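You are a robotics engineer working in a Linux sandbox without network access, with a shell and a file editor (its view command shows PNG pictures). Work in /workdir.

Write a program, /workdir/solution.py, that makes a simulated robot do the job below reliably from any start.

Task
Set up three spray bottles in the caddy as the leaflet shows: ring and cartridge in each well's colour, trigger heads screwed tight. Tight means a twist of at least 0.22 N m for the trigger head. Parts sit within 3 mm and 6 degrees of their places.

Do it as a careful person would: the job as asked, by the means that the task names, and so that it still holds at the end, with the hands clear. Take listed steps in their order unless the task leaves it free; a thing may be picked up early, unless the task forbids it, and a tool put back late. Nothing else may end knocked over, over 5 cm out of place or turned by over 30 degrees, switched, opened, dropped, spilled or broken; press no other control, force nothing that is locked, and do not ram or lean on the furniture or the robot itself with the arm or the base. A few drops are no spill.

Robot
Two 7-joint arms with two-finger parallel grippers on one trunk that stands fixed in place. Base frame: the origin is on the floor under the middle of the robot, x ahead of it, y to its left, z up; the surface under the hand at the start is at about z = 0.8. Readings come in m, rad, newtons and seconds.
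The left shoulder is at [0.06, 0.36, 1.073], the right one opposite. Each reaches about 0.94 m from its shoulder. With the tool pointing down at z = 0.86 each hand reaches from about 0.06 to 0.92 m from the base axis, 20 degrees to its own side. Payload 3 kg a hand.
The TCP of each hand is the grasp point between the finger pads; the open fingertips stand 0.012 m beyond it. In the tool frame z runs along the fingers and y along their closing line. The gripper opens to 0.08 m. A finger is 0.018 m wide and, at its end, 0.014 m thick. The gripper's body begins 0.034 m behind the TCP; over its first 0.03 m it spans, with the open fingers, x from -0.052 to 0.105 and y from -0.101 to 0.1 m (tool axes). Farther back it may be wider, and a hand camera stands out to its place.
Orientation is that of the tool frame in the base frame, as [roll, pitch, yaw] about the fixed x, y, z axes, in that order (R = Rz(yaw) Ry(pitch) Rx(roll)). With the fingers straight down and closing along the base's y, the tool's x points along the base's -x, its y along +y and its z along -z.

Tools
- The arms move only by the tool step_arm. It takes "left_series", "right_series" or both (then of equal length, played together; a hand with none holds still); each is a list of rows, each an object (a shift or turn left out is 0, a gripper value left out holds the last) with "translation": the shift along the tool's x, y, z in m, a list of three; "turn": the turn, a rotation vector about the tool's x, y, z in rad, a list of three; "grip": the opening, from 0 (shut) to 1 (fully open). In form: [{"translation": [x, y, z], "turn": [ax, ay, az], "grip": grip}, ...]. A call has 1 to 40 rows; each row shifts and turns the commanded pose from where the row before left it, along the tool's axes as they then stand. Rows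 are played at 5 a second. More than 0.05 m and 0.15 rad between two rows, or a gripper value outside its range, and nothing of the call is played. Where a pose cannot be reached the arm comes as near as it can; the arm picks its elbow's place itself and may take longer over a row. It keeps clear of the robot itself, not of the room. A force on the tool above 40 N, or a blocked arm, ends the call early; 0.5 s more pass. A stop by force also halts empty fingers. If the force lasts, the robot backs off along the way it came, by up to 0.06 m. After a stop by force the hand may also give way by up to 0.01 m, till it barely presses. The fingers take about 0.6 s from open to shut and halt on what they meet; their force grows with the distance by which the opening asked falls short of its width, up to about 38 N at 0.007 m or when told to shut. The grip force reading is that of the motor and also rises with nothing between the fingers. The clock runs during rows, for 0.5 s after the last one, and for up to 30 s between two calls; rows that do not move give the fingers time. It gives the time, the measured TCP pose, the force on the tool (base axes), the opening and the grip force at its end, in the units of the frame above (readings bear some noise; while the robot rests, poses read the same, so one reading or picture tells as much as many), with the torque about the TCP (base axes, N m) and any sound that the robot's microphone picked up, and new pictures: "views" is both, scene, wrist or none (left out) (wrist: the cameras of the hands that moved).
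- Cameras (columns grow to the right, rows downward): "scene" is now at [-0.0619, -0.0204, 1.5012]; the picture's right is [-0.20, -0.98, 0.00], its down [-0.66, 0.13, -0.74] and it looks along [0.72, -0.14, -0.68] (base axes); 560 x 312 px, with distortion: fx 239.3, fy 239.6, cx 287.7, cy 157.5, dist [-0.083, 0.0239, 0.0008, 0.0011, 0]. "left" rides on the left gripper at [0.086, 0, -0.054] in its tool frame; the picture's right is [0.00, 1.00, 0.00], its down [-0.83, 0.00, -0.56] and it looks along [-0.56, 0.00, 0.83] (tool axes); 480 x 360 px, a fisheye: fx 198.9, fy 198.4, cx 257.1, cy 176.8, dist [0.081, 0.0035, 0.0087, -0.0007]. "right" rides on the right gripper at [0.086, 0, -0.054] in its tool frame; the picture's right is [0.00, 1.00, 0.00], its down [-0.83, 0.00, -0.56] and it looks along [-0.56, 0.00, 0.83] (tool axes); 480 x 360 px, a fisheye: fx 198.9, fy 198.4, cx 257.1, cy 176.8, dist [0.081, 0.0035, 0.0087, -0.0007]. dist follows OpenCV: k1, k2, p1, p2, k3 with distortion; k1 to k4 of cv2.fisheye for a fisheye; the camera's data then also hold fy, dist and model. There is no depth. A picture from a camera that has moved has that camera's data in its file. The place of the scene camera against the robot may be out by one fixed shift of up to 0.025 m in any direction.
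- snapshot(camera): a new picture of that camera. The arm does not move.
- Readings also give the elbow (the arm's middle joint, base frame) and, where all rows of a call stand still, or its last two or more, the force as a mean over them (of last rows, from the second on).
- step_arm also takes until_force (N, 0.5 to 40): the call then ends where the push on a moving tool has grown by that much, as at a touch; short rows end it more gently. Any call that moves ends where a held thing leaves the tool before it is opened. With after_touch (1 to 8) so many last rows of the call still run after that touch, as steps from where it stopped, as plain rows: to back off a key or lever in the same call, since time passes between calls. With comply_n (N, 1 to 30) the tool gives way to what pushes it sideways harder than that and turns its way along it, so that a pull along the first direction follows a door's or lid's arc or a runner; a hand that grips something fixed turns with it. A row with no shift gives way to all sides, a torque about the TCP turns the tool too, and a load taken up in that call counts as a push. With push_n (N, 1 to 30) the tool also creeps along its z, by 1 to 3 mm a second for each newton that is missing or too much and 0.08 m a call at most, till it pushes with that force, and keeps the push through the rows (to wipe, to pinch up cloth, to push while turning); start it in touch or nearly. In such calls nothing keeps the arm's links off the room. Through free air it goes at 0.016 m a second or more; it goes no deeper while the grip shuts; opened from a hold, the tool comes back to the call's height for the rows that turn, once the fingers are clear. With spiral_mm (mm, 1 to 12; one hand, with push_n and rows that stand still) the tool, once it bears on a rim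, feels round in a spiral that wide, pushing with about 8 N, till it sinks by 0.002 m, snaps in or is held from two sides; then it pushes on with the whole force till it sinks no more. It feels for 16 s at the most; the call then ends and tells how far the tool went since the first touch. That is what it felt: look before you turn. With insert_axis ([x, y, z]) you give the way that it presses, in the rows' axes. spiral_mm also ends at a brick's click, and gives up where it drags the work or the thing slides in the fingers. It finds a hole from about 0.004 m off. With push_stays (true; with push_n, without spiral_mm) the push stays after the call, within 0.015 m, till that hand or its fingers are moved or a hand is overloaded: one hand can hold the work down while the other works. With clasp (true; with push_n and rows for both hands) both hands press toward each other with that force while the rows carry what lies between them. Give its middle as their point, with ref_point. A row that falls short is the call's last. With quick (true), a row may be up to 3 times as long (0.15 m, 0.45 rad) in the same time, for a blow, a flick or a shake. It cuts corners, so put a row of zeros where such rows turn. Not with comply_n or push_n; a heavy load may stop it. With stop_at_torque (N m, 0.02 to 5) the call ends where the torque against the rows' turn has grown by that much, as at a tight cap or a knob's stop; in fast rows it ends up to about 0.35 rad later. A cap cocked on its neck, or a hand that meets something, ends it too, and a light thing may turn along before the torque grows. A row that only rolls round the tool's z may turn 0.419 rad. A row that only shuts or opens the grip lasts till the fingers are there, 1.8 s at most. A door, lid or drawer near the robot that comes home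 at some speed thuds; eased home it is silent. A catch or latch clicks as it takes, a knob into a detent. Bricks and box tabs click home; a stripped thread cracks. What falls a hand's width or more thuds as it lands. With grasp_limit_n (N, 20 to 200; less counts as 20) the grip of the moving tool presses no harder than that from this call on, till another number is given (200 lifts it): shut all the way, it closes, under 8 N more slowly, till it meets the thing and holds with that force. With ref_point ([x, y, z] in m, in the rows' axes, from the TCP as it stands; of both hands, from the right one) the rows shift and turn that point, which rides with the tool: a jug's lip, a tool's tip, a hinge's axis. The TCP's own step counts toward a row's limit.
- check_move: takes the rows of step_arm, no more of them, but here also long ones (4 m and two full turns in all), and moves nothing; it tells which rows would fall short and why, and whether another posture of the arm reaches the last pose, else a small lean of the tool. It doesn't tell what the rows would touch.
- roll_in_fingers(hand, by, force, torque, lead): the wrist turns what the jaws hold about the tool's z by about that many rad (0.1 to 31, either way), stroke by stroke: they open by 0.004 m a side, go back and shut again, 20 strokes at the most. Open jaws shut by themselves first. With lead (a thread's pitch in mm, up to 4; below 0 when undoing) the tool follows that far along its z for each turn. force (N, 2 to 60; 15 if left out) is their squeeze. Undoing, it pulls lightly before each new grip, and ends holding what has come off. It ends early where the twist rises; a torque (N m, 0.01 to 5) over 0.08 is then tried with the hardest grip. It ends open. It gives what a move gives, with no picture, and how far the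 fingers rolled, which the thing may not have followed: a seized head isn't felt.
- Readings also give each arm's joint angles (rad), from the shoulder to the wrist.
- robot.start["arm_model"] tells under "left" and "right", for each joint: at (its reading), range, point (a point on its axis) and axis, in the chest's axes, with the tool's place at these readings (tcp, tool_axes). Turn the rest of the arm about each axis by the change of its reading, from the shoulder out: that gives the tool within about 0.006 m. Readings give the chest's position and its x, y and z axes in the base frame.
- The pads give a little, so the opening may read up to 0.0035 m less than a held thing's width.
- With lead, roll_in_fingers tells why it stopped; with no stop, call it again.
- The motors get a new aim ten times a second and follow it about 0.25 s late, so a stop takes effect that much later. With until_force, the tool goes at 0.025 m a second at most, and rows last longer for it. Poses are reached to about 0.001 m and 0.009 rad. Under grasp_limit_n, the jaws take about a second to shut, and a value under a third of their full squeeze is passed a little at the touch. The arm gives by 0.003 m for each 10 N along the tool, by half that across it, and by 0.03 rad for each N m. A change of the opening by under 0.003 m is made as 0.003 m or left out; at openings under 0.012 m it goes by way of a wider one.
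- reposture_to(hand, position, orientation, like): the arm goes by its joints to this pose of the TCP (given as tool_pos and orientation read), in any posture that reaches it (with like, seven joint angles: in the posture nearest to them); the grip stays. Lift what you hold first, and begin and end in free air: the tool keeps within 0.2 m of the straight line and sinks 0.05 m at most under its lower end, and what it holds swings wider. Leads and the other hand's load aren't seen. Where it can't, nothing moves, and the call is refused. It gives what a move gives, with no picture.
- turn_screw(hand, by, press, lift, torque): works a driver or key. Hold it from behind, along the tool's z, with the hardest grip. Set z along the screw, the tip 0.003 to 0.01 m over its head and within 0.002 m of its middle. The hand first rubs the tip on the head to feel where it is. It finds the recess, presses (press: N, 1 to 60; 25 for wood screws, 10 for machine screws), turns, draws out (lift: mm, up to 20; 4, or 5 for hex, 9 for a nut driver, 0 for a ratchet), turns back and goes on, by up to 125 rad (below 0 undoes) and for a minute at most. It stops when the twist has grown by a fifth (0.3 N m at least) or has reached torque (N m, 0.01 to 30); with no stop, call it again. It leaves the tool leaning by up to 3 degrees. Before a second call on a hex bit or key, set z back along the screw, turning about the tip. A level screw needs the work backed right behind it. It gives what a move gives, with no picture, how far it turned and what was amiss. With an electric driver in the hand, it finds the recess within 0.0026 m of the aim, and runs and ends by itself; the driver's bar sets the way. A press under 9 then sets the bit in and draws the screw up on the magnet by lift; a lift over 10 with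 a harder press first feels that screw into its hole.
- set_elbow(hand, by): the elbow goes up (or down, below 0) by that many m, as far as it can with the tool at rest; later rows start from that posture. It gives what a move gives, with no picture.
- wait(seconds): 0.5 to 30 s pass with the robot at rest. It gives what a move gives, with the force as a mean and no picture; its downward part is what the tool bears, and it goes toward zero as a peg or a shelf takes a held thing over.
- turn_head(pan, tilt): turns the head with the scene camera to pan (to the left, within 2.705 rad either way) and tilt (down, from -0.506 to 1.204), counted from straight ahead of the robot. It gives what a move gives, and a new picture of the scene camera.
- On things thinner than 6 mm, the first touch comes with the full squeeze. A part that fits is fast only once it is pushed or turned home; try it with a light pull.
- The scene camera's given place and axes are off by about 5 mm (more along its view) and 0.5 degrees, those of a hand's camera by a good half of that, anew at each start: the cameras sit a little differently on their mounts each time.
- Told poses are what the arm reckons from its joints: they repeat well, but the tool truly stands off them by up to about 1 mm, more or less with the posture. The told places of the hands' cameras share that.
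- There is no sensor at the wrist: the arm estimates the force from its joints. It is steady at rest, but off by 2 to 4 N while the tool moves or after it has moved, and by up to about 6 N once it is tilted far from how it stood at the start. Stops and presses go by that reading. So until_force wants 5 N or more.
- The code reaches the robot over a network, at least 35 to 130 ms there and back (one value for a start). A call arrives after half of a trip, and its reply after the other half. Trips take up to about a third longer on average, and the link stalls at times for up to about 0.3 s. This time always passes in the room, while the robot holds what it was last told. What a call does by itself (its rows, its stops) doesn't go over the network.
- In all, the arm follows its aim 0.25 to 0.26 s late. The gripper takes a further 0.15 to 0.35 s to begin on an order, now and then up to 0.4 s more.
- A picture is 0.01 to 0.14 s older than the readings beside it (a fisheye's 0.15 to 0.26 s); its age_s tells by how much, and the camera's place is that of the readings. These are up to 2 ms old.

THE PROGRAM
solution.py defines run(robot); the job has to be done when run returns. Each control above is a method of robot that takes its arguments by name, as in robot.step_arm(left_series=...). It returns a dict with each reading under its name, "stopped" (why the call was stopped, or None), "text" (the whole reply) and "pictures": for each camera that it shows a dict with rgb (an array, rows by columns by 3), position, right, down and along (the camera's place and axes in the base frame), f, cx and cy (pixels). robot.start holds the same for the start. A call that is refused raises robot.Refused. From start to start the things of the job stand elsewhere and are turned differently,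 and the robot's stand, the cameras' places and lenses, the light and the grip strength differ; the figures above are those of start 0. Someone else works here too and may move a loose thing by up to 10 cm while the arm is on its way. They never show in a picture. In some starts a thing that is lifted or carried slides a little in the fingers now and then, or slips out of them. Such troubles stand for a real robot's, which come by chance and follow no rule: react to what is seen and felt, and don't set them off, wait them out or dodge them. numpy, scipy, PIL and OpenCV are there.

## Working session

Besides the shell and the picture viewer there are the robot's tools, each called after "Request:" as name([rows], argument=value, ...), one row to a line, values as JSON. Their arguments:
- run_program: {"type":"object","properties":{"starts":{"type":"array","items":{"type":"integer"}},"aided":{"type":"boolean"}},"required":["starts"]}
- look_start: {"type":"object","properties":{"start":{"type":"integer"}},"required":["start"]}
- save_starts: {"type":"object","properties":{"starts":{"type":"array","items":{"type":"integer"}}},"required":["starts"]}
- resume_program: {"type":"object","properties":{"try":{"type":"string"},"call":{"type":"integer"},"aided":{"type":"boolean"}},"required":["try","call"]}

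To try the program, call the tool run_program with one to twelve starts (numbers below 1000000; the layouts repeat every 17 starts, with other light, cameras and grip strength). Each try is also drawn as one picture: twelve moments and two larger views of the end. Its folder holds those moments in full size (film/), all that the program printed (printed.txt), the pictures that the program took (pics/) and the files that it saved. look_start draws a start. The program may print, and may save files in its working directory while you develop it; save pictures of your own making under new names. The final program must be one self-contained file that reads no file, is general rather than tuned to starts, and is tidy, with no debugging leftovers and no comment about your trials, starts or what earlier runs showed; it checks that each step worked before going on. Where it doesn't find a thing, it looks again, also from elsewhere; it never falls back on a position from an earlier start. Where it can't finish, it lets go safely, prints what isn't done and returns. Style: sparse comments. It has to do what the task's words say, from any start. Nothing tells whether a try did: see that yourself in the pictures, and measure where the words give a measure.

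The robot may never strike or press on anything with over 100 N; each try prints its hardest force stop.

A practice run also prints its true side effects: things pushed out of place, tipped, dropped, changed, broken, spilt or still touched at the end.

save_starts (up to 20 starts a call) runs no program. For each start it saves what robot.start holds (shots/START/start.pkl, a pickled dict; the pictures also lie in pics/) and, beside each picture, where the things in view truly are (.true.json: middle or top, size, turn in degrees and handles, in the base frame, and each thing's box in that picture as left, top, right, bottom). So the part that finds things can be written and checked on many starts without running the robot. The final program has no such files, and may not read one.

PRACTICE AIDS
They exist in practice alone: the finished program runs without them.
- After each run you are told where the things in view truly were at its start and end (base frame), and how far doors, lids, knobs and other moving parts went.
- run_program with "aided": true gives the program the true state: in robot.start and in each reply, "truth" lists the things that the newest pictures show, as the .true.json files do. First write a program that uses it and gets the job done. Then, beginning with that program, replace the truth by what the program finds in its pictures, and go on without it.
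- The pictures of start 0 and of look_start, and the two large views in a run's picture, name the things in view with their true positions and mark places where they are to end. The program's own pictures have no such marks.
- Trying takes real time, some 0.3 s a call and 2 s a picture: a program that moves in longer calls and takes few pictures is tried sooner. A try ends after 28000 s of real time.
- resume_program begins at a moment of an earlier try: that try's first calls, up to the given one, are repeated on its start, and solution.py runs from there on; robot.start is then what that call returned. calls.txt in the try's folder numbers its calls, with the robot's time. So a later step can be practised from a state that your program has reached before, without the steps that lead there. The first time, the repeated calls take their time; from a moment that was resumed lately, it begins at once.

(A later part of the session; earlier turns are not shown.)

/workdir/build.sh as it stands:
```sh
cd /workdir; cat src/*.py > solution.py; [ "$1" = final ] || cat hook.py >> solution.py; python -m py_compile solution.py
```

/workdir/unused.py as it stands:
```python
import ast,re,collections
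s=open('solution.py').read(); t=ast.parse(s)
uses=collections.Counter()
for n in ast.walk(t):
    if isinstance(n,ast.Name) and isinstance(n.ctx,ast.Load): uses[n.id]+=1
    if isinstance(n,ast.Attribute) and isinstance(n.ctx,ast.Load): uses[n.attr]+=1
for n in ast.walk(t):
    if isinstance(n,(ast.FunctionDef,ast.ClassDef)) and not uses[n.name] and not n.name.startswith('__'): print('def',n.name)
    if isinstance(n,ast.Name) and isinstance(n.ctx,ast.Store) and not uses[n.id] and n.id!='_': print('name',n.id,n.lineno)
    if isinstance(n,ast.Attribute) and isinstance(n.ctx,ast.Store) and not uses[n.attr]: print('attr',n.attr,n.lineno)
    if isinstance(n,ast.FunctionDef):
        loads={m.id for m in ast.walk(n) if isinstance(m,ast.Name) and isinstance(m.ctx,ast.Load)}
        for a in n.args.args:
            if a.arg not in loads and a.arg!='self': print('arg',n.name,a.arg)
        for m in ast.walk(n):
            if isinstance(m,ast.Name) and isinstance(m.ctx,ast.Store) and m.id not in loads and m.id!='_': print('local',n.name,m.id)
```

```bash
cd /workdir && cat src/e_plan.py
```

```text
# ---------------------------------------------------------------- ways to hold a part

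HOVER = 70 * MM
CROWN, LIFT = 149 * MM, 127 * MM  # where a standing head is held, and how far it is lifted to clear its post
SAG = {"bottle": 22 * MM, "ring": 8 * MM, "cartridge": 12 * MM, "head": 40 * MM}  # a part may hang lower than reckoned
SPINS = {"bottle": 4, "ring": 24, "cartridge": 24, "head": 1}


class Holds:
    """Tool poses in a part's frame, before and after the jaws have centred the part.

    The hand comes to an exact hold along its own z, to a rough one from straight above.
    """

    def __init__(self, T, shut, width, opening, cost, rough):
        self.T, self.shut, self.width, self.opening, self.cost, self.rough = T, shut, width, opening, cost, rough


def exact_holds(name, rows):
    """From rows of spin, height, tilt, flip, how far the TCP stays back, width, opening and cost."""
    spin, height, tilt, flip, back, width, opening, cost = np.transpose(rows)
    T = turn(Z, spin * DEG) @ shift(Z, height * MM) @ turn(Y, tilt * DEG + np.pi) @ turn(Z, flip * np.pi)
    T = T @ shift(-Z, back * MM)
    fits = hand_gaps(SHAPES[name].skin, T, opening * MM, HOVER) > 1.4 * MM
    return Holds(T[fits], T[fits], width[fits] * MM, opening[fits] * MM, cost[fits], False)


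def lean_cost(tilt):
    """Leaning back puts the camera below the part, from where it sees little of the well."""
    return abs(tilt) / 25 + max(-45 - tilt, 0) / 15


def ring_height(tilt):
    return 2 + 12 * np.cos(tilt * DEG) + 9 * abs(np.sin(tilt * DEG))


HOLDS = {
    "bottle": exact_holds("bottle", [
        (0, height, tilt, 0, 0, 49, 66, lean_cost(tilt) + cost) for tilt in range(-135, 136, 15)
        for height, cost in ((85.5, 2), (82.5, 0), (77, -0.2), (62, 0), (40, 0), (18, 1))]),
    "ring": exact_holds("red ring", [
        (0, ring_height(tilt) + more, tilt, 0, 0, 44, 58, abs(tilt) / 15 + more)
        for tilt in range(-45, 46, 15) for more in (0, 2.5)]),
    "cartridge": exact_holds("red cartridge", [
        (0, 47.5, tilt, 0, back, 28, 42, lean_cost(tilt) + back / 2) for tilt in range(-90, 91, 15) for back in (0, 6)]
        + [(0, 25, tilt, 0, 0, 20.5, 38, 3 + lean_cost(tilt) / 2) for tilt in range(-135, 136, 15)]),
    # The camera rides on the shroud's side, from where it sees the tube's end and the post.
    "head": exact_holds("head", [
        (spin, 102.5, tilt, 0, back, 36, 45, abs(spin % 180 - 90) / 12 + cost + back / 2)
        for spin in (60, 75, 90, 105, 120, 240, 255, 270, 285, 300) for back in (0, 4)
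        for tilt, cost in ((87, 1), (85, 0), (82.5, 2), (80, 6), (74, 12))]),
    "lying head": exact_holds("head", [
        (spin, 102.5, tilt, flip, back, 36, 45, abs(spin % 180 - 90) / 12 + abs(tilt - 100) / 20 + back / 2)
        for spin in (60, 75, 90, 105, 120, 240, 255, 270, 285, 300) for tilt in range(45, 150, 10)
        for flip in (0, 1) for back in (0, 5)]),
    "standing head": exact_holds("head", [
        (0, CROWN / MM, tilt, flip, 0, 21, 44, 10 * flip + abs(tilt)) for flip in (0, 1) for tilt in (0, -13, 13)]),
}
# How a part in a well is made fast: pressed down with the fingertips or, if it is a head, held to be screwed.
FASTENINGS = {"bottle": exact_holds("bottle", [(0, 130, 0, 0, 0, 14, 14, 0)]),
              "ring": exact_holds("red ring", [(0, 28, 0, 0, 0, 33, 33, 0)]),
              "cartridge": exact_holds("red cartridge", [(0, 63, 0, 0, 0, 6, 6, 0)]),
              "head": exact_holds("head", [(0, CROWN / MM, 0, flip, 0, 21, 44, flip) for flip in (0, 1)])}
# Where else a part can be pinched: the ends of the line on which the TCP may lie, the turn of the closing line,
# width, depth of the pads, spins, and how far the closing jaws may draw the part along.
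ENDWISE = turn(X, np.pi / 2)
PINCHES = {
    "bottle": [((0, 0, 15), (0, 0, 84), pose(), 49, 9, 4, 10),
               ((0, 0, 100), (0, 0, 110), pose(), 27.6, 9, 360, 10)],
    "ring": [((0, 0, 5), (0, 0, 5), pose(), 44, 13, 360, 15),
             ((0, 18.2, 6), (0, 18.2, 6), pose(), 7.4, 12, 360, 33)],
    "cartridge": [((0, 0, 47.5), (0, 0, 47.5), pose(), 28, 8, 360, 8),
                  ((0, 0, 10), (0, 0, 34), pose(), 20.5, 8, 360, 20),
                  ((0, 0, 24.3), (0, 0, 24.3), ENDWISE, 48.6, 8, 1, 12)],
    "head": [((0, 0, 10), (0, 0, 84), pose(), 4, 6, 360, 3),
             ((0, 0, 103), (0, 0, 105), pose(), 36, 8, 360, 12),
             ((17, 0, 124.3), (12.5, 0, 124.3), ENDWISE, 59, 12, 1, 8),
             ((-13, 0, 124.3), (-12, 0, 124.3), ENDWISE, 59, 12, 1, 8),
             ((55, 0, 146.2), (49, 0, 146.2), ENDWISE, 12, 9, 1, 6)],
}


def pinched(pinch, genes):
    """Rough holds at a pinch, from rows of numbers between 0 and 1."""
    worst, best, closing, width, depth, spins, draw = pinch
    spin, place, tilt, flip, roll, aside, back, play = genes.T
    roll, play, line = (roll - 0.5) * 60 * DEG, 6 + 10 * play, np.subtract(worst, best)
    aside = (2 * aside - 1) * abs(2 * aside - 1) * np.minimum((80 - width - play) / 2, draw)
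    back = back * (depth - width / 2 * abs(np.sin(roll)))
    T = turn(Z, np.floor(spin * spins) * 2 * np.pi / spins) @ shift(best + np.outer(place, line), MM)
    T = T @ closing @ turn(Y, 2 * np.pi * tilt) @ turn(Z, np.round(flip) * np.pi)
    cost = abs(roll) / (8 * DEG) + abs(aside) / 5 + back / 6 + place * np.linalg.norm(line) / 25
    return Holds(T @ turn(X, roll) @ shift(Y, aside * MM) @ shift(-Z, back * MM), T @ shift(-Z, back * MM),
                 np.full(len(T), width * MM), (width + play + 2 * abs(aside)) * MM, cost, True)


def rough_holds(arms, world, body, thorough=True):
    """Searches for holds that keep clear of everything around the body."""
    def pressed(holds):
        """The cost of the closing jaws drawing the body against something."""
        gaps = world.load_gaps(carry(body.T @ holds.T @ inv(holds.shut), outline))[1]
        return 4 * np.maximum(touching - gaps, 0) / MM

    def merit(pinch, genes):
        holds = pinched(pinch, genes)
        T = body.T @ holds.T
        floors, zones = world.room_gaps(T, holds.opening)
        spare = np.max([arm.spare_reach(T) for arm in arms], 0)
        downward = -0.1 * T[:, 2, 2] - 0.04
        gaps = np.array([touchy(floors), zones, touchy(spare - 2 * MM), downward, *np.ones((2, len(T)))])
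        live = np.flatnonzero(gaps.min(0) > -25 * MM)
        gaps[-2, live] = touchy(hand_gaps(skin, T[live], holds.opening[live], far=4 * MM))
        live = np.flatnonzero(gaps.min(0) > -25 * MM)
        gaps[-1, live] = hand_gaps(world.points, T[live], holds.opening[live])
        live, merits = np.flatnonzero(gaps.min(0) > -25 * MM), 1e6 * gaps.min(0)
        if len(live):
            cost = holds.cost[live] + pressed(pinched(pinch, genes[live]))
            merits[live] = -snug(gaps[:, live], -np.inf).sum(0) - cost
        return merits

    def touchy(gaps):
        return np.interp(gaps, MM * np.array([-99, 1.5, 4]), MM * np.array([-300, 1.5, 14]))

    random, skin, outline, found, top = np.random.default_rng(0), body.skin, body.shape.skin[::3], [], -np.inf
    touching = min(world.load_gaps(skin[None])[1, 0], 0)
    for attempt in range(4):
        for pinch, flip in itertools.product(PINCHES[body.kind], (0.0, 1.0)):
            genes = random.random((1200, 8))
            for spread in (0.15, 0.12, 0.07, 0.04) * (1 + bool(attempt)) + (0.02, 0):
                genes[:, 3] = flip
                merits = merit(pinch, genes)
                best = genes[np.argsort(-merits)[:12]]
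                changes = spread * random.normal(size=(10, *best.shape)) * (0.3, 1, 0.3, 0, 2, 2, 2, 2)
                genes = np.vstack([best, *(best + changes)])
                genes[:, 4:], genes[:, 1] = np.clip(genes[:, 4:], 0, 1), np.clip(genes[:, 1], 0, 1)
            holds, top = pinched(pinch, best[::2]), max(top, merits.max())
            fits = hand_gaps(skin, body.T @ holds.T, holds.opening) > 0.8 * MM
            columns = holds.T, holds.shut, holds.width, holds.opening, holds.cost + pressed(holds)
            found.append([column[fits] for column in columns])
        if top > -12 or not thorough:
            break
    return Holds(*(np.concatenate(column) for column in zip(*found)), True)


def standing(body):
    return body.kind == "head" and lean(body.T) < 30 * DEG


def holds_for(body, goal):
    if standing(body):
        return HOLDS["standing head"]
    return HOLDS["lying head" if body.kind == "head" and goal.kind == "mat" else body.kind]


# ---------------------------------------------------------------- planning

def spun(poses, count):
    return (np.array(poses)[:, None] @ turn(Z, np.arange(count) * 2 * np.pi / count)).reshape(-1, 4, 4)


def alike_poses(body):
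    """The poses that look the same as the body's; round parts start with their y axis level."""
    T = body.T
    if SPINS[body.kind] > 4 and lean(T) > 3 * DEG:
        T = T @ turn(Z, heading(T[2, :3]))
    return spun([T], SPINS[body.kind])


def tight(gaps, least):
    """The cost of small gaps; infinite below the least."""
    return np.where(gaps > least, (np.maximum(13 * MM - gaps, 0) / (4 * MM)) ** 2, np.inf)


def snug(gaps, least):
    """The same for the hand beside a thing, where the last millimetres count most."""
    return tight(gaps, least) + 1.5 * np.maximum(4 - gaps / MM, 0) ** 2


def reach(arm, world, poses, holds, base, hover=None, most=120):
    """Costs and postures for the part in each pose (rows) with each hold (columns).

    With a hover, the part is in the hand and comes down from where that shifts it to.
    """
    rise = 0 if hover is None else hover[2, 3]
    cost = np.array(np.broadcast_to(base, (len(poses), len(holds.T))), float)
    postures = np.zeros(cost.shape + (7,))
    p, h = np.nonzero(np.isfinite(cost))
    T, total = poses[p] @ (holds.shut if rise else holds.T)[h], cost[p, h]

    def keep(chosen):
        nonlocal p, h, T, total
        p, h, T, total = p[chosen], h[chosen], T[chosen], total[chosen]
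        return len(p)

    def best(count):
        order = np.argsort(total + 3 * np.random.default_rng(0).random(len(p)))
        return keep(order[np.isfinite(total[order])][:count])

    cost[:] = np.inf
    total += np.where(T[:, 2, 2] < 0.2, tight(arm.spare_reach(T), 0), np.inf)
    if not best(30 * most):
        return cost, postures
    floors, zones = world.room_gaps(T, holds.opening[h])
    total += np.where(floors > 1 * MM, tight(zones, 1 * MM), np.inf)
    if not best(8 * most):
        return cost, postures
    gaps = hand_gaps(world.points, T, holds.opening[h], 0 if holds.rough else HOVER)
    for share in (0.3, 0.6, 1) if rise else ():
        tilted = np.flatnonzero((gaps > 1 * MM) & (T[:, 2, 2] > -0.999))
        above = shift(Z, share * rise) @ T[tilted]
        gaps[tilted] = np.minimum(gaps[tilted], hand_gaps(world.points, above, holds.width[h[tilted]]))
    total += snug(gaps, -0.5 * MM if holds.rough else 2.5 * MM)
    if not best(most):
        return cost, postures
    q, strain = arm.solve(T)
    gaps, ends = world.arm_gaps(arm, q), [shift(Z, HOVER) @ T if holds.rough else T @ shift(-Z, HOVER)]
    for end in ends + ([shift(Z, rise) @ T, hover @ T] if rise else []):
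        there, error = arm.inverse(end, q, 6)
        gaps = np.minimum(gaps, np.where(error < 1 * MM, world.arm_gaps(arm, there), -1))
    across = np.maximum(-np.sign(arm.shoulder[1]) * T[:, 1, 3] - 0.1, 0)
    cost[p, h], postures[p, h] = total + strain + tight(gaps, 0) + 30 * across, q
    return cost, postures


class Goal:
    """Poses at which a part may be put, and their costs. It enters the place at `mouth` above them.

    Before that, the hand looks from a little higher, and from `beside` them.
    """

    def __init__(self, kind, poses, mouth, cost=0.0, beside=(0, 0, 0)):
        self.kind, self.poses, self.cost = kind, np.array(poses), np.zeros(len(poses)) + cost
        self.mouth, self.hover, self.drop = mouth, pose(beside + (mouth + 28 * MM) * Z), 0.0

    def variants(self):
        """The goal, then the same from its other side, or a little above the mat for fingers below the part."""
        yield self
        if self.kind == "well" and self.hover[0, 3]:
            goal = copy.copy(self)
            goal.hover, goal.cost = pose(self.hover[:3, 3] * (-1, -1, 1)), self.cost + 3
            yield goal
        for drop in (4 * MM, 8 * MM) if self.kind == "mat" else ():
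            goal = copy.copy(self)
            goal.poses, goal.drop, goal.cost = shift(Z, drop) @ self.poses, drop, self.cost + drop / MM
            yield goal


class Plan:
    def __init__(self, body, cost, arm, holds, h, pick, q_pick, goal, g, q_place):
        self.body, self.cost, self.arm, self.pick, self.q_pick, self.rough = body, cost, arm, pick, q_pick, holds.rough
        self.goal, self.place, self.q_place = goal, goal.poses[g], q_place
        self.hold, self.shut, self.width, self.opening = holds.T[h], holds.shut[h], holds.width[h], holds.opening[h]

    def least_gap(self, world):
        """On the hand's way to the part, and on its way out with it."""
        T, load = self.pick @ self.hold, carry(inv(self.shut), self.body.shape.skin)
        return min(way_out(self.arm, world, T, self.opening, part=self.body.skin)[1],
                   way_out(self.arm, world, T, self.width, load)[1])


def first(plans):
    return next(filter(None, plans), None)


def cheapest(plans):
    return min(filter(None, plans), key=lambda plan: plan.cost, default=None)


def plan_move(arms, world, body, goal, holds=None):
    """The best way for one arm to take the body straight to the goal, or None."""
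    if not goal or not len(goal.poses):
        return None
    holds, plans = holds or holds_for(body, goal), []
    poses = body.T[None] if holds.rough else alike_poses(body)
    tools = poses[:, None] @ holds.T
    base = holds.cost + sum(15 * (np.linalg.norm(tools - failed, axis=(2, 3)) < 0.5) for failed in body.failed)
    for arm in arms if len(holds.T) else ():
        pick, q_pick = reach(arm, world, poses, holds, base, shift(Z, LIFT) if standing(body) else None)
        place, q_place = reach(arm, world, goal.poses, holds, pick.min(0) + goal.cost[:, None], goal.hover)
        for h in np.flatnonzero(np.isfinite(place.min(0))):
            p, g = pick[:, h].argmin(), place[:, h].argmin()
            plans.append(Plan(body, place[g, h], arm, holds, h, poses[p], q_pick[p, h], goal, g, q_place[g, h]))
    checked = []
    for plan in sorted(plans, key=lambda plan: plan.cost):
        if len(checked) == 8 or checked and cheapest(checked).cost <= plan.cost:
            break
        gap = FAR if standing(body) or holds is FASTENINGS[body.kind] else plan.least_gap(world)
        plan.cost += 6 * max(2.5 - gap / MM, 0) if gap > -1.5 * MM else np.inf
        checked.append(plan)
    return cheapest(plan for plan in checked if plan.cost < np.inf)


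def onward(arms, world, body, stops, goal):
    """The cost of taking the body from each of the stops on to the goal."""
    holds, count, costs = holds_for(body.at(stops[0]), goal), SPINS[body.kind], []
    for arm in arms:
        place = reach(arm, world, goal.poses, holds, holds.cost + goal.cost[:, None], goal.hover)[0].min(0)
        pick = reach(arm, world, spun(stops, count), holds, place, most=300)[0]
        costs.append(pick.reshape(len(stops), -1).min(1))
    return np.min(costs, 0)


def free_spots(board, points, count):
    """Places on the mat with the most room around them."""
    spots = carry(board.T, block(np.arange(-0.11, 0.1, 0.02), np.arange(-0.33, 0.34, 0.02), [0]))
    room = np.minimum(cKDTree(points[:, :2]).query(spots[:, :2])[0], 0.11)
    merit = room - 0.05 * np.linalg.norm(spots[:, :2] - board.T[:2, 3] + (0.1, 0), axis=1)
    chosen = []
    for _ in range(count):
        chosen.append(spots[merit.argmax()] * (1, 1, 0))
        merit[np.linalg.norm(spots[:, :2] - chosen[-1][:2], axis=1) < 0.05] = -np.inf
    return chosen


def layby(arms, board, world, later, body, goal, avoid):
    """A goal of places on the mat from which the body can go on to the given goal in the later world."""
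    attitudes = [] if body.kind == "head" else resting(body.name, 0, MAT, (0, 30, 60) if body.kind == "bottle" else [0])
    if body.kind in LYING and lean(body.T) > 60 * DEG:
        lying = resting(body.name, LYING[body.kind], MAT, range(0, 360, 20))
        attitudes += [T for T in lying if body.kind != "head" or T[2, 1] * body.T[2, 1] >= 0]
    taken = np.vstack([world.points, later.points, avoid])
    stops = np.array([pose(spot) @ T for spot in free_spots(board, taken, 8) for T in attitudes])
    skins = carry(stops, body.shape.skin[::3])
    room = cKDTree(taken).query(skins, distance_upper_bound=FAR)[0].min(1)
    inside = (abs(carry(inv(board.T), skins)[..., :2]) < (0.152, 0.385)).mean((1, 2)) > 0.97
    stops, room = stops[(room > 14 * MM) & inside], room[(room > 14 * MM) & inside]
    if not len(stops):
        return None
    cost = np.minimum(onward(arms, later, body, stops, goal), 60) + 3 * (lean(stops) > 0.1) + tight(room / 2, 0)
    return Goal("mat", spun(stops, SPINS[body.kind]), SAG[body.kind] + 10 * MM, np.repeat(cost, SPINS[body.kind]))


def way_out(arm, world, T, opening, load=None, part=None):
    """Poses through which the hand gets from T into the open, and the least gap on the way.

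    It carries the load, or its open fingers pass the part.
    """
    def gaps_at(steps):
        poses = shift(steps.reshape(-1, 3), 1) @ T
        gaps = np.minimum(world.gaps(poses, opening), arm.spare_reach(poses) + 5 * MM)
        if part is not None:
            gaps = np.minimum(gaps, hand_gaps(part, poses, opening, far=FAR) + 3 * MM)
        if load is not None:
            loaded = world.load_gaps(carry(poses, load))
            gone = np.linalg.norm(steps.reshape(-1, 3), axis=1)
            touch = np.clip(2.5 * MM - loaded[:, :1], 0, [0 * gone + FAR, np.interp(gone, (0, 0.07), (4 * MM, 1 * MM))])
            gaps = np.minimum(gaps, np.min(loaded + touch, 0))
        return gaps.reshape(steps.shape[:2])

    def risk(gaps):
        return np.exp(-np.minimum(gaps, 8 * MM) / (1.5 * MM))

    def best_of(paths):
        steps = np.hstack([paths, paths[:, -1:] + np.outer(range(1, 16), 8 * MM * Z)])
        gaps, last = gaps_at(steps), paths.shape[1] - 1
        high = np.where(steps[..., 2] > min(50 * MM, paths[0, -1, 2] - MM), gaps, -1)[:, last:]
        ends = last + np.where(high.max(1) > 18 * MM, (high > 18 * MM).argmax(1), high.argmax(1))
        gaps = np.where(np.arange(gaps.shape[1]) <= ends[:, None], np.minimum(gaps, 8 * MM), 8 * MM)
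        risks = risk(gaps).sum(1)
        risks[:2] *= (0.5, 0.7) if load is None else (0.7, 0.5)
        best = risks.argmin()
        stops = [*bends(paths[best]), steps[best, ends[best]]][:None if ends[best] > last else -1]
        return [pose(step) @ T for step in stops], gaps[best].min()

    shares = np.linspace(0, 1, 19)[:, None]
    plain = np.array([-HOVER * T[:3, 2], HOVER * Z])[:, None] * shares
    way, gap = best_of(plain)
    if gap > 2.4 * MM or gaps_at(np.zeros((1, 1, 3))) < gap + 0.2 * MM:
        return way, gap
    steep = MM * lathe((6, 55), (14, 55), (35, 55), sides=8)[:, None] * shares
    fans = [MM * lathe((54, rise), sides=36)[:, None] * shares for rise in (8, 30)]
    return best_of(np.vstack([plain, steep, *(winding(fan, risk(gaps_at(fan))) for fan in fans)]))


def winding(fan, risks):
    """The safest paths of several lengths outward through a fan of rays; they may cross from ray to ray."""
    rays, rings = risks.shape
    totals, paths, found = np.zeros(rays), fan.copy(), []
    for k in range(1, rings):
        across = np.linalg.norm(fan[:, None, k] - fan[:, k], axis=2) / np.linalg.norm(fan[0, 1])
        options = np.where(across < 1.5, totals + across * (0.01 + 0.3 * risks[:, k, None]), np.inf)
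        totals, paths = options.min(1) + risks[:, k], paths[options.argmin(1)]
        paths[:, k:] = fan[:, k, None]
        if k % 3 == 0:
            found.append(paths[np.argsort(totals + 3 * risks[:, k])[:6:2]])
    return np.vstack(found)


def bends(path):
    """The points at which the path changes its direction, and its end."""
    path = path[np.r_[True, np.diff(path, axis=0).any(1)]]
    legs = unit(np.diff(path, axis=0))
    return path[1:][np.r_[np.sum(legs[1:] * legs[:-1], 1) < 0.999, True]]


def route(arm, world, begin, end, opening, load):
    """Postures through which the arm gets from one posture to another, raised as far as needed."""
    ends, best = arm.forward(np.array([begin, end]))[0], (-np.inf, None)
    for level, back in ((0, 0), (1.0, 0), (1.07, 0), (1.14, 0), (1.22, 0), (1.14, 0.12), (1.25, 0.15)):
        raised = ends.copy()
        raised[:, 2, 3] = np.maximum(raised[:, 2, 3], level)
        raised[:, 0, 3] -= back
        vias = arm.inverse(raised, np.array([begin, end]), 10, 0)[0]
        stops = [begin, *vias[np.linalg.norm(raised - ends, axis=(1, 2)) > 10 * MM], end]
        q = np.vstack([np.linspace(a, b, int(abs(b - a).max() / 0.04) + 2) for a, b in zip(stops, stops[1:])])
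        T = arm.forward(q)[0]
        gaps = np.minimum(world.gaps(T, opening), world.arm_gaps(arm, q) + 10 * MM)
        gaps = gaps if load is None else np.minimum(gaps, world.load_gaps(carry(T, load)).min(0))
        wanted = np.minimum(*(gaps[k] + 0.15 * np.linalg.norm(T[:, :3, 3] - T[k, :3, 3], axis=1) for k in (0, -1)))
        spare = np.min(gaps - np.minimum(wanted - 0.2 * abs(wanted), 22 * MM))
        if load is not None:  # what is carried stays over the counter
            x = carry(world.back @ T, load.mean(0)[None])[:, 0, 0]
            spare = min(spare, max(x.min() - min(x[0], x[-1], FLOORS[0, 0, 0] + 40 * MM) + 15 * MM, -5 * MM))
        if spare >= 0:
            return stops[1:]
        best = max(best, (spare, stops[1:]), key=lambda pair: pair[0])
    return best[1] if best[0] > -12 * MM else None
```

```bash
cd /workdir && cat src/g_scene.py src/h_eyes.py
```

```text
# ---------------------------------------------------------------- what is where

NAMES = ["bottle"] * 3 + ["head"] * 3 + [f"{colour} {kind}" for kind in ("ring", "cartridge") for colour in COLOURS]
SEAT = {"bottle": 4 * MM, "ring": 86.4 * MM, "cartridge": 70.2 * MM, "head": 9 * MM}
MOUTH = {"bottle": 37 * MM, "ring": 30 * MM, "cartridge": 32 * MM, "head": 105 * MM, "post": 110.5 * MM}
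THREAD_TURN, THREAD_TRAVEL = 619 * DEG, 5 * MM  # of a head, from the first touch till it is tight
CARTRIDGE_DROP = 14 * MM
LEAFLET_SIDE = [(-0.25, 0.25), (0.4, 1), (-1, 0.26)]


class Well:
    """A well of the caddy, its colour, and the parts that sit in it."""

    def __init__(self, caddy, place, colour):
        self.caddy, self.place, self.colour, self.parts = caddy, place, colour, {}
        self.unsure = False  # the top part has yet to be pressed home or screwed tight
        self.turn_left = 0.0  # the least that its head has yet to be turned

    def seat(self, kind):
        T = self.caddy.T @ pose(self.place * (MM, MM, 0) + SEAT["bottle"] * Z)
        if "bottle" in self.parts:
            T[:3, 3] = self.parts["bottle"].T[:3, 3]
        return T if kind == "bottle" else T @ shift(Z, SEAT[kind]) @ turn(Z, np.pi * (kind == "head"))

    @property
    def top(self):
        return list(self.parts.values())[-1] if self.parts else None

    def put(self, body, unsure):
        self.parts[body.kind], self.unsure = body, unsure

    def name(self, kind):
        return f"{self.colour} {kind}" if kind in ("ring", "cartridge") else kind


class Scene:
    def __init__(self, board, caddy):
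        self.board, self.caddy = board, caddy
        self.fixed, self.loose, self.wells, self.zones = [caddy], [], [], [LEAFLET_SIDE]
        self.give = 0.0  # of the margin round the low things behind the board, for a part that lies among them

    def seated(self):
        return [part for well in self.wells for part in well.parts.values()]

    def bodies(self, *but):
        return [body for body in self.fixed + self.seated() + self.loose if body not in but]

    def missing(self):
        names = list(NAMES)
        for body in self.seated() + self.loose:
            names.remove(body.name)
        return names

    def stage(self):
        """The kind of part whose turn it is, or None when all are in."""
        return next((kind for kind in PARTS if any(kind not in well.parts for well in self.wells)), None)

    def move_caddy(self, T):
        change = T @ inv(self.caddy.T)
        for body in [self.caddy] + self.seated():
            body.T = change @ body.T

    def world(self, *but):
        return World(self.board, self.bodies(*but), self.zones, self.give)

    def later(self, body):
        """The world as it will be when it is the body's turn."""
        if body.kind == self.stage():
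            return self.world(body)
        stage = PARTS.index(body.kind)
        filled = [Body(well.name(kind), well.seat(kind)) for well in self.wells for kind in PARTS[:stage]]
        waiting = [other for other in self.loose if other is not body and PARTS.index(other.kind) >= stage]
        return World(self.board, self.fixed + filled + waiting, self.zones, self.give)

    def free_posts(self):
        """The poses of a head in each of the posts that hold none."""
        poses = [self.board.T @ pose(post * MM + 4 * MM * Z) for post in POSTS]
        return [T for T in poses if all(apart(T, body.T)[0] > 30 * MM for body in filter(standing, self.loose))]

    def post_goal(self, arms, world):
        """The free posts from which a head can then be taken from above, or None."""
        poses, holds = spun(self.free_posts(), 24), HOLDS["standing head"]
        cost = np.min([reach(arm, world, poses, holds, holds.cost, shift(Z, LIFT), 240)[0].min(1) for arm in arms], 0)
        return Goal("post", poses, MOUTH["post"], cost, -40 * MM * self.board.T[:3, 0]) if cost.min() < np.inf else None

    def goal_for(self, arms, world, body):
        """Where the body has to go next. A lying head is stood in a post first, so that it ends facing the labels."""
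        wells = [well for well in self.wells if well.name(body.kind) == body.name and body.kind not in well.parts]
        if body.kind != "head":
            poses = [well.seat(body.kind) @ shift(Z, CARTRIDGE_DROP * (body.kind == "cartridge")) for well in wells]
            return Goal("well", spun(poses, SPINS[body.kind]), MOUTH[body.kind])
        unscrewed = shift(Z, THREAD_TRAVEL) @ turn(Z, THREAD_TURN)
        poses = spun([well.seat("head") @ unscrewed for well in wells], 24)
        cost = [0.02 * abs(well.place[1]) + 60 * bool(turned) for well in wells for turned in range(24)]
        goal = Goal("well", poses, MOUTH["head"], cost, 50 * MM * self.board.T[:3, 0])
        return goal if standing(body) else self.post_goal(arms, world) or goal

    def layby_for(self, arms, body, avoid=()):
        later = self.later(body)
        others = np.vstack([np.empty((0, 3)), *avoid])
        return layby(arms, self.board, self.world(body), later, body, self.goal_for(arms, later, body), others)

    def well_at(self, T):
        return min(self.wells, key=lambda well: np.linalg.norm((well.seat("bottle") - T)[:2, 3]))


# ---------------------------------------------------------------- getting about and looking

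# Board frame: where the hands look from (x, y, height over the mat, yaw in degrees).
SURVEY = {"right": ((0.02, 0, 0.25, 180), (0, -0.22, 0.25, 90), (-0.05, 0, 0.25, 0), (-0.03, -0.3, 0.25, 0),
                    (0, -0.27, 0.25, -90)),
          "left": ((-0.07, 0.36, 0.3, 90), (0.02, 0.3, 0.3, 180), (-0.12, 0.42, 0.3, 0), (-0.08, 0.08, 0.25, -20),
                   (-0.02, 0.2, 0.27, -90))}
SEATED = np.array([2 * MM, 2 * MM, 0.1 * MM, 0.05 * DEG, 0.05 * DEG, 0.1 * DEG])


class Scout:
    """Moves the hands clear of what is known, and keeps the scene up to date."""

    def __init__(self, robot):
        self.rig = Rig(robot)
        self.arms = self.rig.arms
        self.scene, self.askew = None, itertools.cycle((0, 0, -35, 35))
        self.plan = self.grip = None  # the plan under way, and the pose of its part in the tool frame

    def held(self):
        return [] if self.grip is None else [self.plan.body]

    def load(self, arm, swings=(0,)):
        """Points of what the arm carries, in the tool frame, swung about the pads by each of the angles."""
        if self.grip is not None and arm is self.plan.arm:
            grips = turn(Y, DEG * np.array(swings)) @ self.grip
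            return carry(grips, self.plan.body.shape.skin[::len(swings)]).reshape(-1, 3)
        return None

    def go(self, arm, T, q):
        begin, stops = self.rig.joints(arm), [q]
        if self.scene:
            load = self.load(arm, (0, -20, 20, -45, 45) if self.rig.width(arm) < 6 * MM else (0, -2, 2))
            stops = route(arm, self.scene.world(), begin, q, self.rig.width(arm), load)
        if not stops:
            raise Trouble(f"there is no clear way for the {arm.side} arm")
        for via in stops[:-1]:
            self.rig.swing(arm, via)
        self.rig.swing(arm, q, T)

    def park(self, arm):
        if not within(self.rig.tool(arm), arm.parked, 20 * MM, 0.2):
            self.go(arm, arm.parked, arm.parked_joints)

    def travel(self, arm, T, near):
        """Takes the tool to the pose, in a posture near the given one, with the other arm out of the way."""
        for other in self.arms:
            if other is not arm:
                self.park(other)
        q, error = arm.inverse(T[None], near[None], 15, 0)
        if error[0] > 3 * MM:
            raise Trouble(f"the {arm.side} arm does not reach the place")
        self.go(arm, T, q[0])

    def view_from(self, arms, place, yaw):
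        """Looks down from the place, higher or leaning where it has to. Gives a list of one view or none."""
        for higher, tilt, arm in itertools.product((0, 0.07), (0, 12, 24, 36), arms):
            sideways = unit(np.cross(place - arm.shoulder, Z))
            T = pose(place + higher * Z) @ turn(sideways, tilt * DEG) @ turn(Z, yaw) @ DOWN
            q, strain = arm.solve(T[None])
            if not np.isfinite(strain[0]) or arm.spare_reach(T[None])[0] < 10 * MM:
                continue
            if self.scene:
                world = self.scene.world()
                if min(world.gaps(T[None], Rig.SPAN)[0], world.arm_gaps(arm, q)[0]) < 15 * MM:
                    continue
            self.travel(arm, T, q[0])
            return [self.rig.look(arm)]
        return []

    def views_around(self, point):
        arms = sorted(self.arms, key=lambda arm: abs(arm.shoulder[1] - point[1]))
        return [view for yaw in np.array((-90, 0, 90, 180)) * DEG for view in self.view_from(
            arms, np.r_[point[:2] - 0.04 * np.array([np.cos(yaw), np.sin(yaw)]), MAT + 0.21], yaw)]

    def views_all_over(self):
        board, askew = self.scene.board.T, next(self.askew)
        arms = sorted(self.arms, key=lambda arm: self.rig.tool(arm)[0, 3], reverse=True)
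        return [view for arm in arms for *place, yaw in SURVEY[arm.side] for view in self.view_from(
            [arm], carry(board, np.array(place)), heading(board[:3, 0]) + (yaw + askew) * DEG)]

    def find_caddy(self):
        for arm in self.arms:
            self.rig.slide(arm, [shift(Z, max(1.18 - self.rig.tool(arm)[2, 3], 0)) @ self.rig.tool(arm)])
        for y in (-0.18, 0.05, -0.35):
            caddy, views = Body("caddy", pose((0.6, y, MAT))), self.view_from(self.arms, np.array([0.58, y, 1.22]), 0)
            if views and locate(caddy, views, yaws=range(-90, 90, 4), anew=True):
                return caddy
        raise Trouble("the caddy is not to be seen")

    def survey(self):
        """Finds the caddy, the board, the leaflet and the parts, and corrects the cameras' mounts."""
        caddy = self.find_caddy()
        board = Body("board", pose(caddy.T[:3, 3] + 35 * MM * X))
        scene = self.scene = Scene(board, caddy)
        views = self.views_all_over()
        pads = [pad_view(own) for arm in self.arms if (own := [view for view in views if view.mount is arm.mount])]
        fit([caddy, board], views, FLAT, pad_views=pads)
        if not (locate(caddy, views) and locate(board, views, [caddy], range(-8, 9, 2))):
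            raise Trouble("the caddy and its board are not seen well enough")
        fit([caddy, board], views, FLAT, FINE, pad_views=pads)
        for view in views:
            view.mask()
        colours = read_labels(caddy, nearest_views(caddy, views))
        if not colours:
            raise Trouble("the labels of the wells cannot be read")
        scene.wells = [Well(caddy, place, colour) for place, colour in zip(WELLS, colours)]
        leaflet = locate_leaflet(board, [view for view in views if view.mount is self.arms[1].mount])
        if leaflet.score > 0.45:
            scene.fixed, scene.zones = [caddy, leaflet], []
        self.find_parts(views)

    def find_parts(self, views, around=None):
        """Searches the views for the missing parts, and takes a closer look at doubtful places."""
        def sift(near):
            found, guesses = search(scene.missing(), views, [scene.board] + scene.bodies(), scene.board, near)
            scene.loose += found
            return guesses

        scene, visited = self.scene, []
        guesses = sift(around) if scene.missing() else []
        for place in scene.free_posts() if scene.stage() == "head" else ():
            scene.loose += self.upright_head(place, views)
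        for guess in guesses if around is None else ():
            if (len(visited) < 4 and guess.name in scene.missing()
                    and all(np.linalg.norm(guess.centre - point) > 0.1 for point in visited)):
                visited.append(guess.centre)
                views = views + self.views_around(guess.centre)
                sift(guess.centre)

    def review(self, around=None):
        """Looks again around a point, or all over, and brings the scene up to date."""
        scene = self.scene
        views = self.views_all_over() if around is None else self.views_around(around)

        def in_sight(body, reach):
            return nearest_views(body, views) and (around is None or np.linalg.norm((body.centre - around)[:2]) < reach)

        caddy, board = scene.caddy.at(scene.caddy.T), scene.board.at(scene.board.T)
        if in_sight(caddy, 0.25):
            if not locate(caddy, views, scene.bodies(scene.caddy)):
                raise Trouble("the caddy is not to be seen")
            scene.move_caddy(caddy.T)
        if locate(board, views, scene.bodies(), ()):
            scene.board.T = board.T
        for body in [body for body in scene.loose if in_sight(body, 0.17)]:
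            settle(body, views, [scene.board] + scene.bodies(body))
            polish(body, views, [scene.board] + scene.bodies(body))
            if body.score < body.shape.enough:
                scene.loose.remove(body)
        for well in scene.wells:
            if in_sight(Body("bottle", well.seat("bottle")), 0.17):
                self.check_well(well, views)
        self.find_parts(views, around)

    def follow_caddy(self, arm):
        """Finds the caddy again with the hand that holds a part."""
        caddy, views = self.scene.caddy.at(self.scene.caddy.T), [self.rig.look(arm)]
        for yaw in (0, 180, 90, None):
            if locate(caddy, views, self.scene.bodies(self.scene.caddy)):
                self.scene.move_caddy(caddy.T)
                return
            if yaw is not None:
                views += self.view_from([arm], caddy.T[:3, 3] + 0.34 * Z, yaw * DEG)

    def upright_head(self, place, views):
        """A missing head that the views show upright at the place, in a list of one or none."""
        if "head" not in self.scene.missing():
            return []
        others = [self.scene.board] + self.scene.bodies()
        guesses = [Body("head", T) for T in spun([place], 36)]
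        near = nearest_views(guesses[0], views)
        guesses.sort(key=lambda guess: -support(guess, near, others, 2))
        for guess in guesses[:3]:
            settle(guess, views, others)
        head = max(guesses, key=lambda guess: guess.score)
        return [head] if head.score > 0.4 and standing(head) and apart(head.T, place)[0] < 25 * MM else []

    def sighted(self, body, views, slack, whole=None):
        """A copy of the body, which may be part of a whole, fitted to the views from where it was."""
        others = [other for other in [self.scene.board] + self.scene.bodies() if other not in (body, whole)]
        others += [held.at(views[0].tool @ self.grip) for held in self.held()]
        seen = body.at(body.T)
        fit([seen], views, slack, COARSE, others)
        seen.score = support(seen, views, others)
        return seen

    def track(self, body, views, slack=FLAT, share=1.0):
        """The body's corrected pose, or None if the views do not show it."""
        seen = self.sighted(body, views, slack)
        return seen.T if seen.score > share * body.shape.enough else None

    def sits(self, body, views):
        """Whether the views show the part on its seat."""
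        def tones(view, tone, *profile):
            uv = view.project(carry(body.T, MM * lathe(*profile)))[:, None]
            return sample(view.tones[..., :4], uv)[:, 0, CHANNEL[tone]] * sample(view.valid, uv)[:, 0]

        if body.kind == "ring":
            return any(np.percentile(tones(view, body.name.split()[0], (19.5, 10)), 70) > 0.25 for view in views)
        if body.kind == "cartridge":  # a dark hole in a light flange
            return any(tones(view, "white", (0, 47), (1.5, 47), (3, 47)).min()
                       < 0.55 * np.percentile(tones(view, "white", (9.5, 48.8)), 20) for view in views)
        T = self.track(body, views, SEATED if body.kind == "bottle" else FLAT, 0.8) if views else None
        return T is not None and apart(T, body.T)[0] < 4 * MM

    def check_well(self, well, views):
        """Takes the well's top part off the record if it is not there, and puts a missing one on it that is."""
        if "head" in well.parts and well.unsure:
            del well.parts["head"]
            well.unsure = False
        if self.scene.stage() == "head" and "head" not in well.parts:
            for head in self.upright_head(shift(Z, THREAD_TRAVEL) @ well.seat("head"), views):
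                well.put(head, True)
        if "head" in well.parts:
            return
        if well.top and not self.sits(well.top, nearest_views(well.top, views)):
            del well.parts[well.top.kind]
            well.unsure = False
        kind = PARTS[len(well.parts)]
        body = Body(well.name(kind), well.seat(kind))
        if kind != "head" and body.name in self.scene.missing() and self.sits(body, nearest_views(body, views)):
            well.put(body, True)
```

```bash
cd /workdir && awk 'length>120' src/*.py; python unused.py; sh build.sh final && cp solution.py final_045.py && grep -n "open(\|pickle\|truth\|import " solution.py; wc -l solution.py
```

```text
def _
def _
def _
def _
def _
def _
def _
def _
def _
def _
def _
def _
2:import copy
3:import itertools
4:import warnings
6:import cv2
7:import numpy as np
8:from scipy.spatial import ConvexHull, cKDTree
9:from scipy.spatial.transform import Rotation
2191 solution.py
```

```bash
cd /workdir && python unused.py; echo checked
```

```text
checked
```

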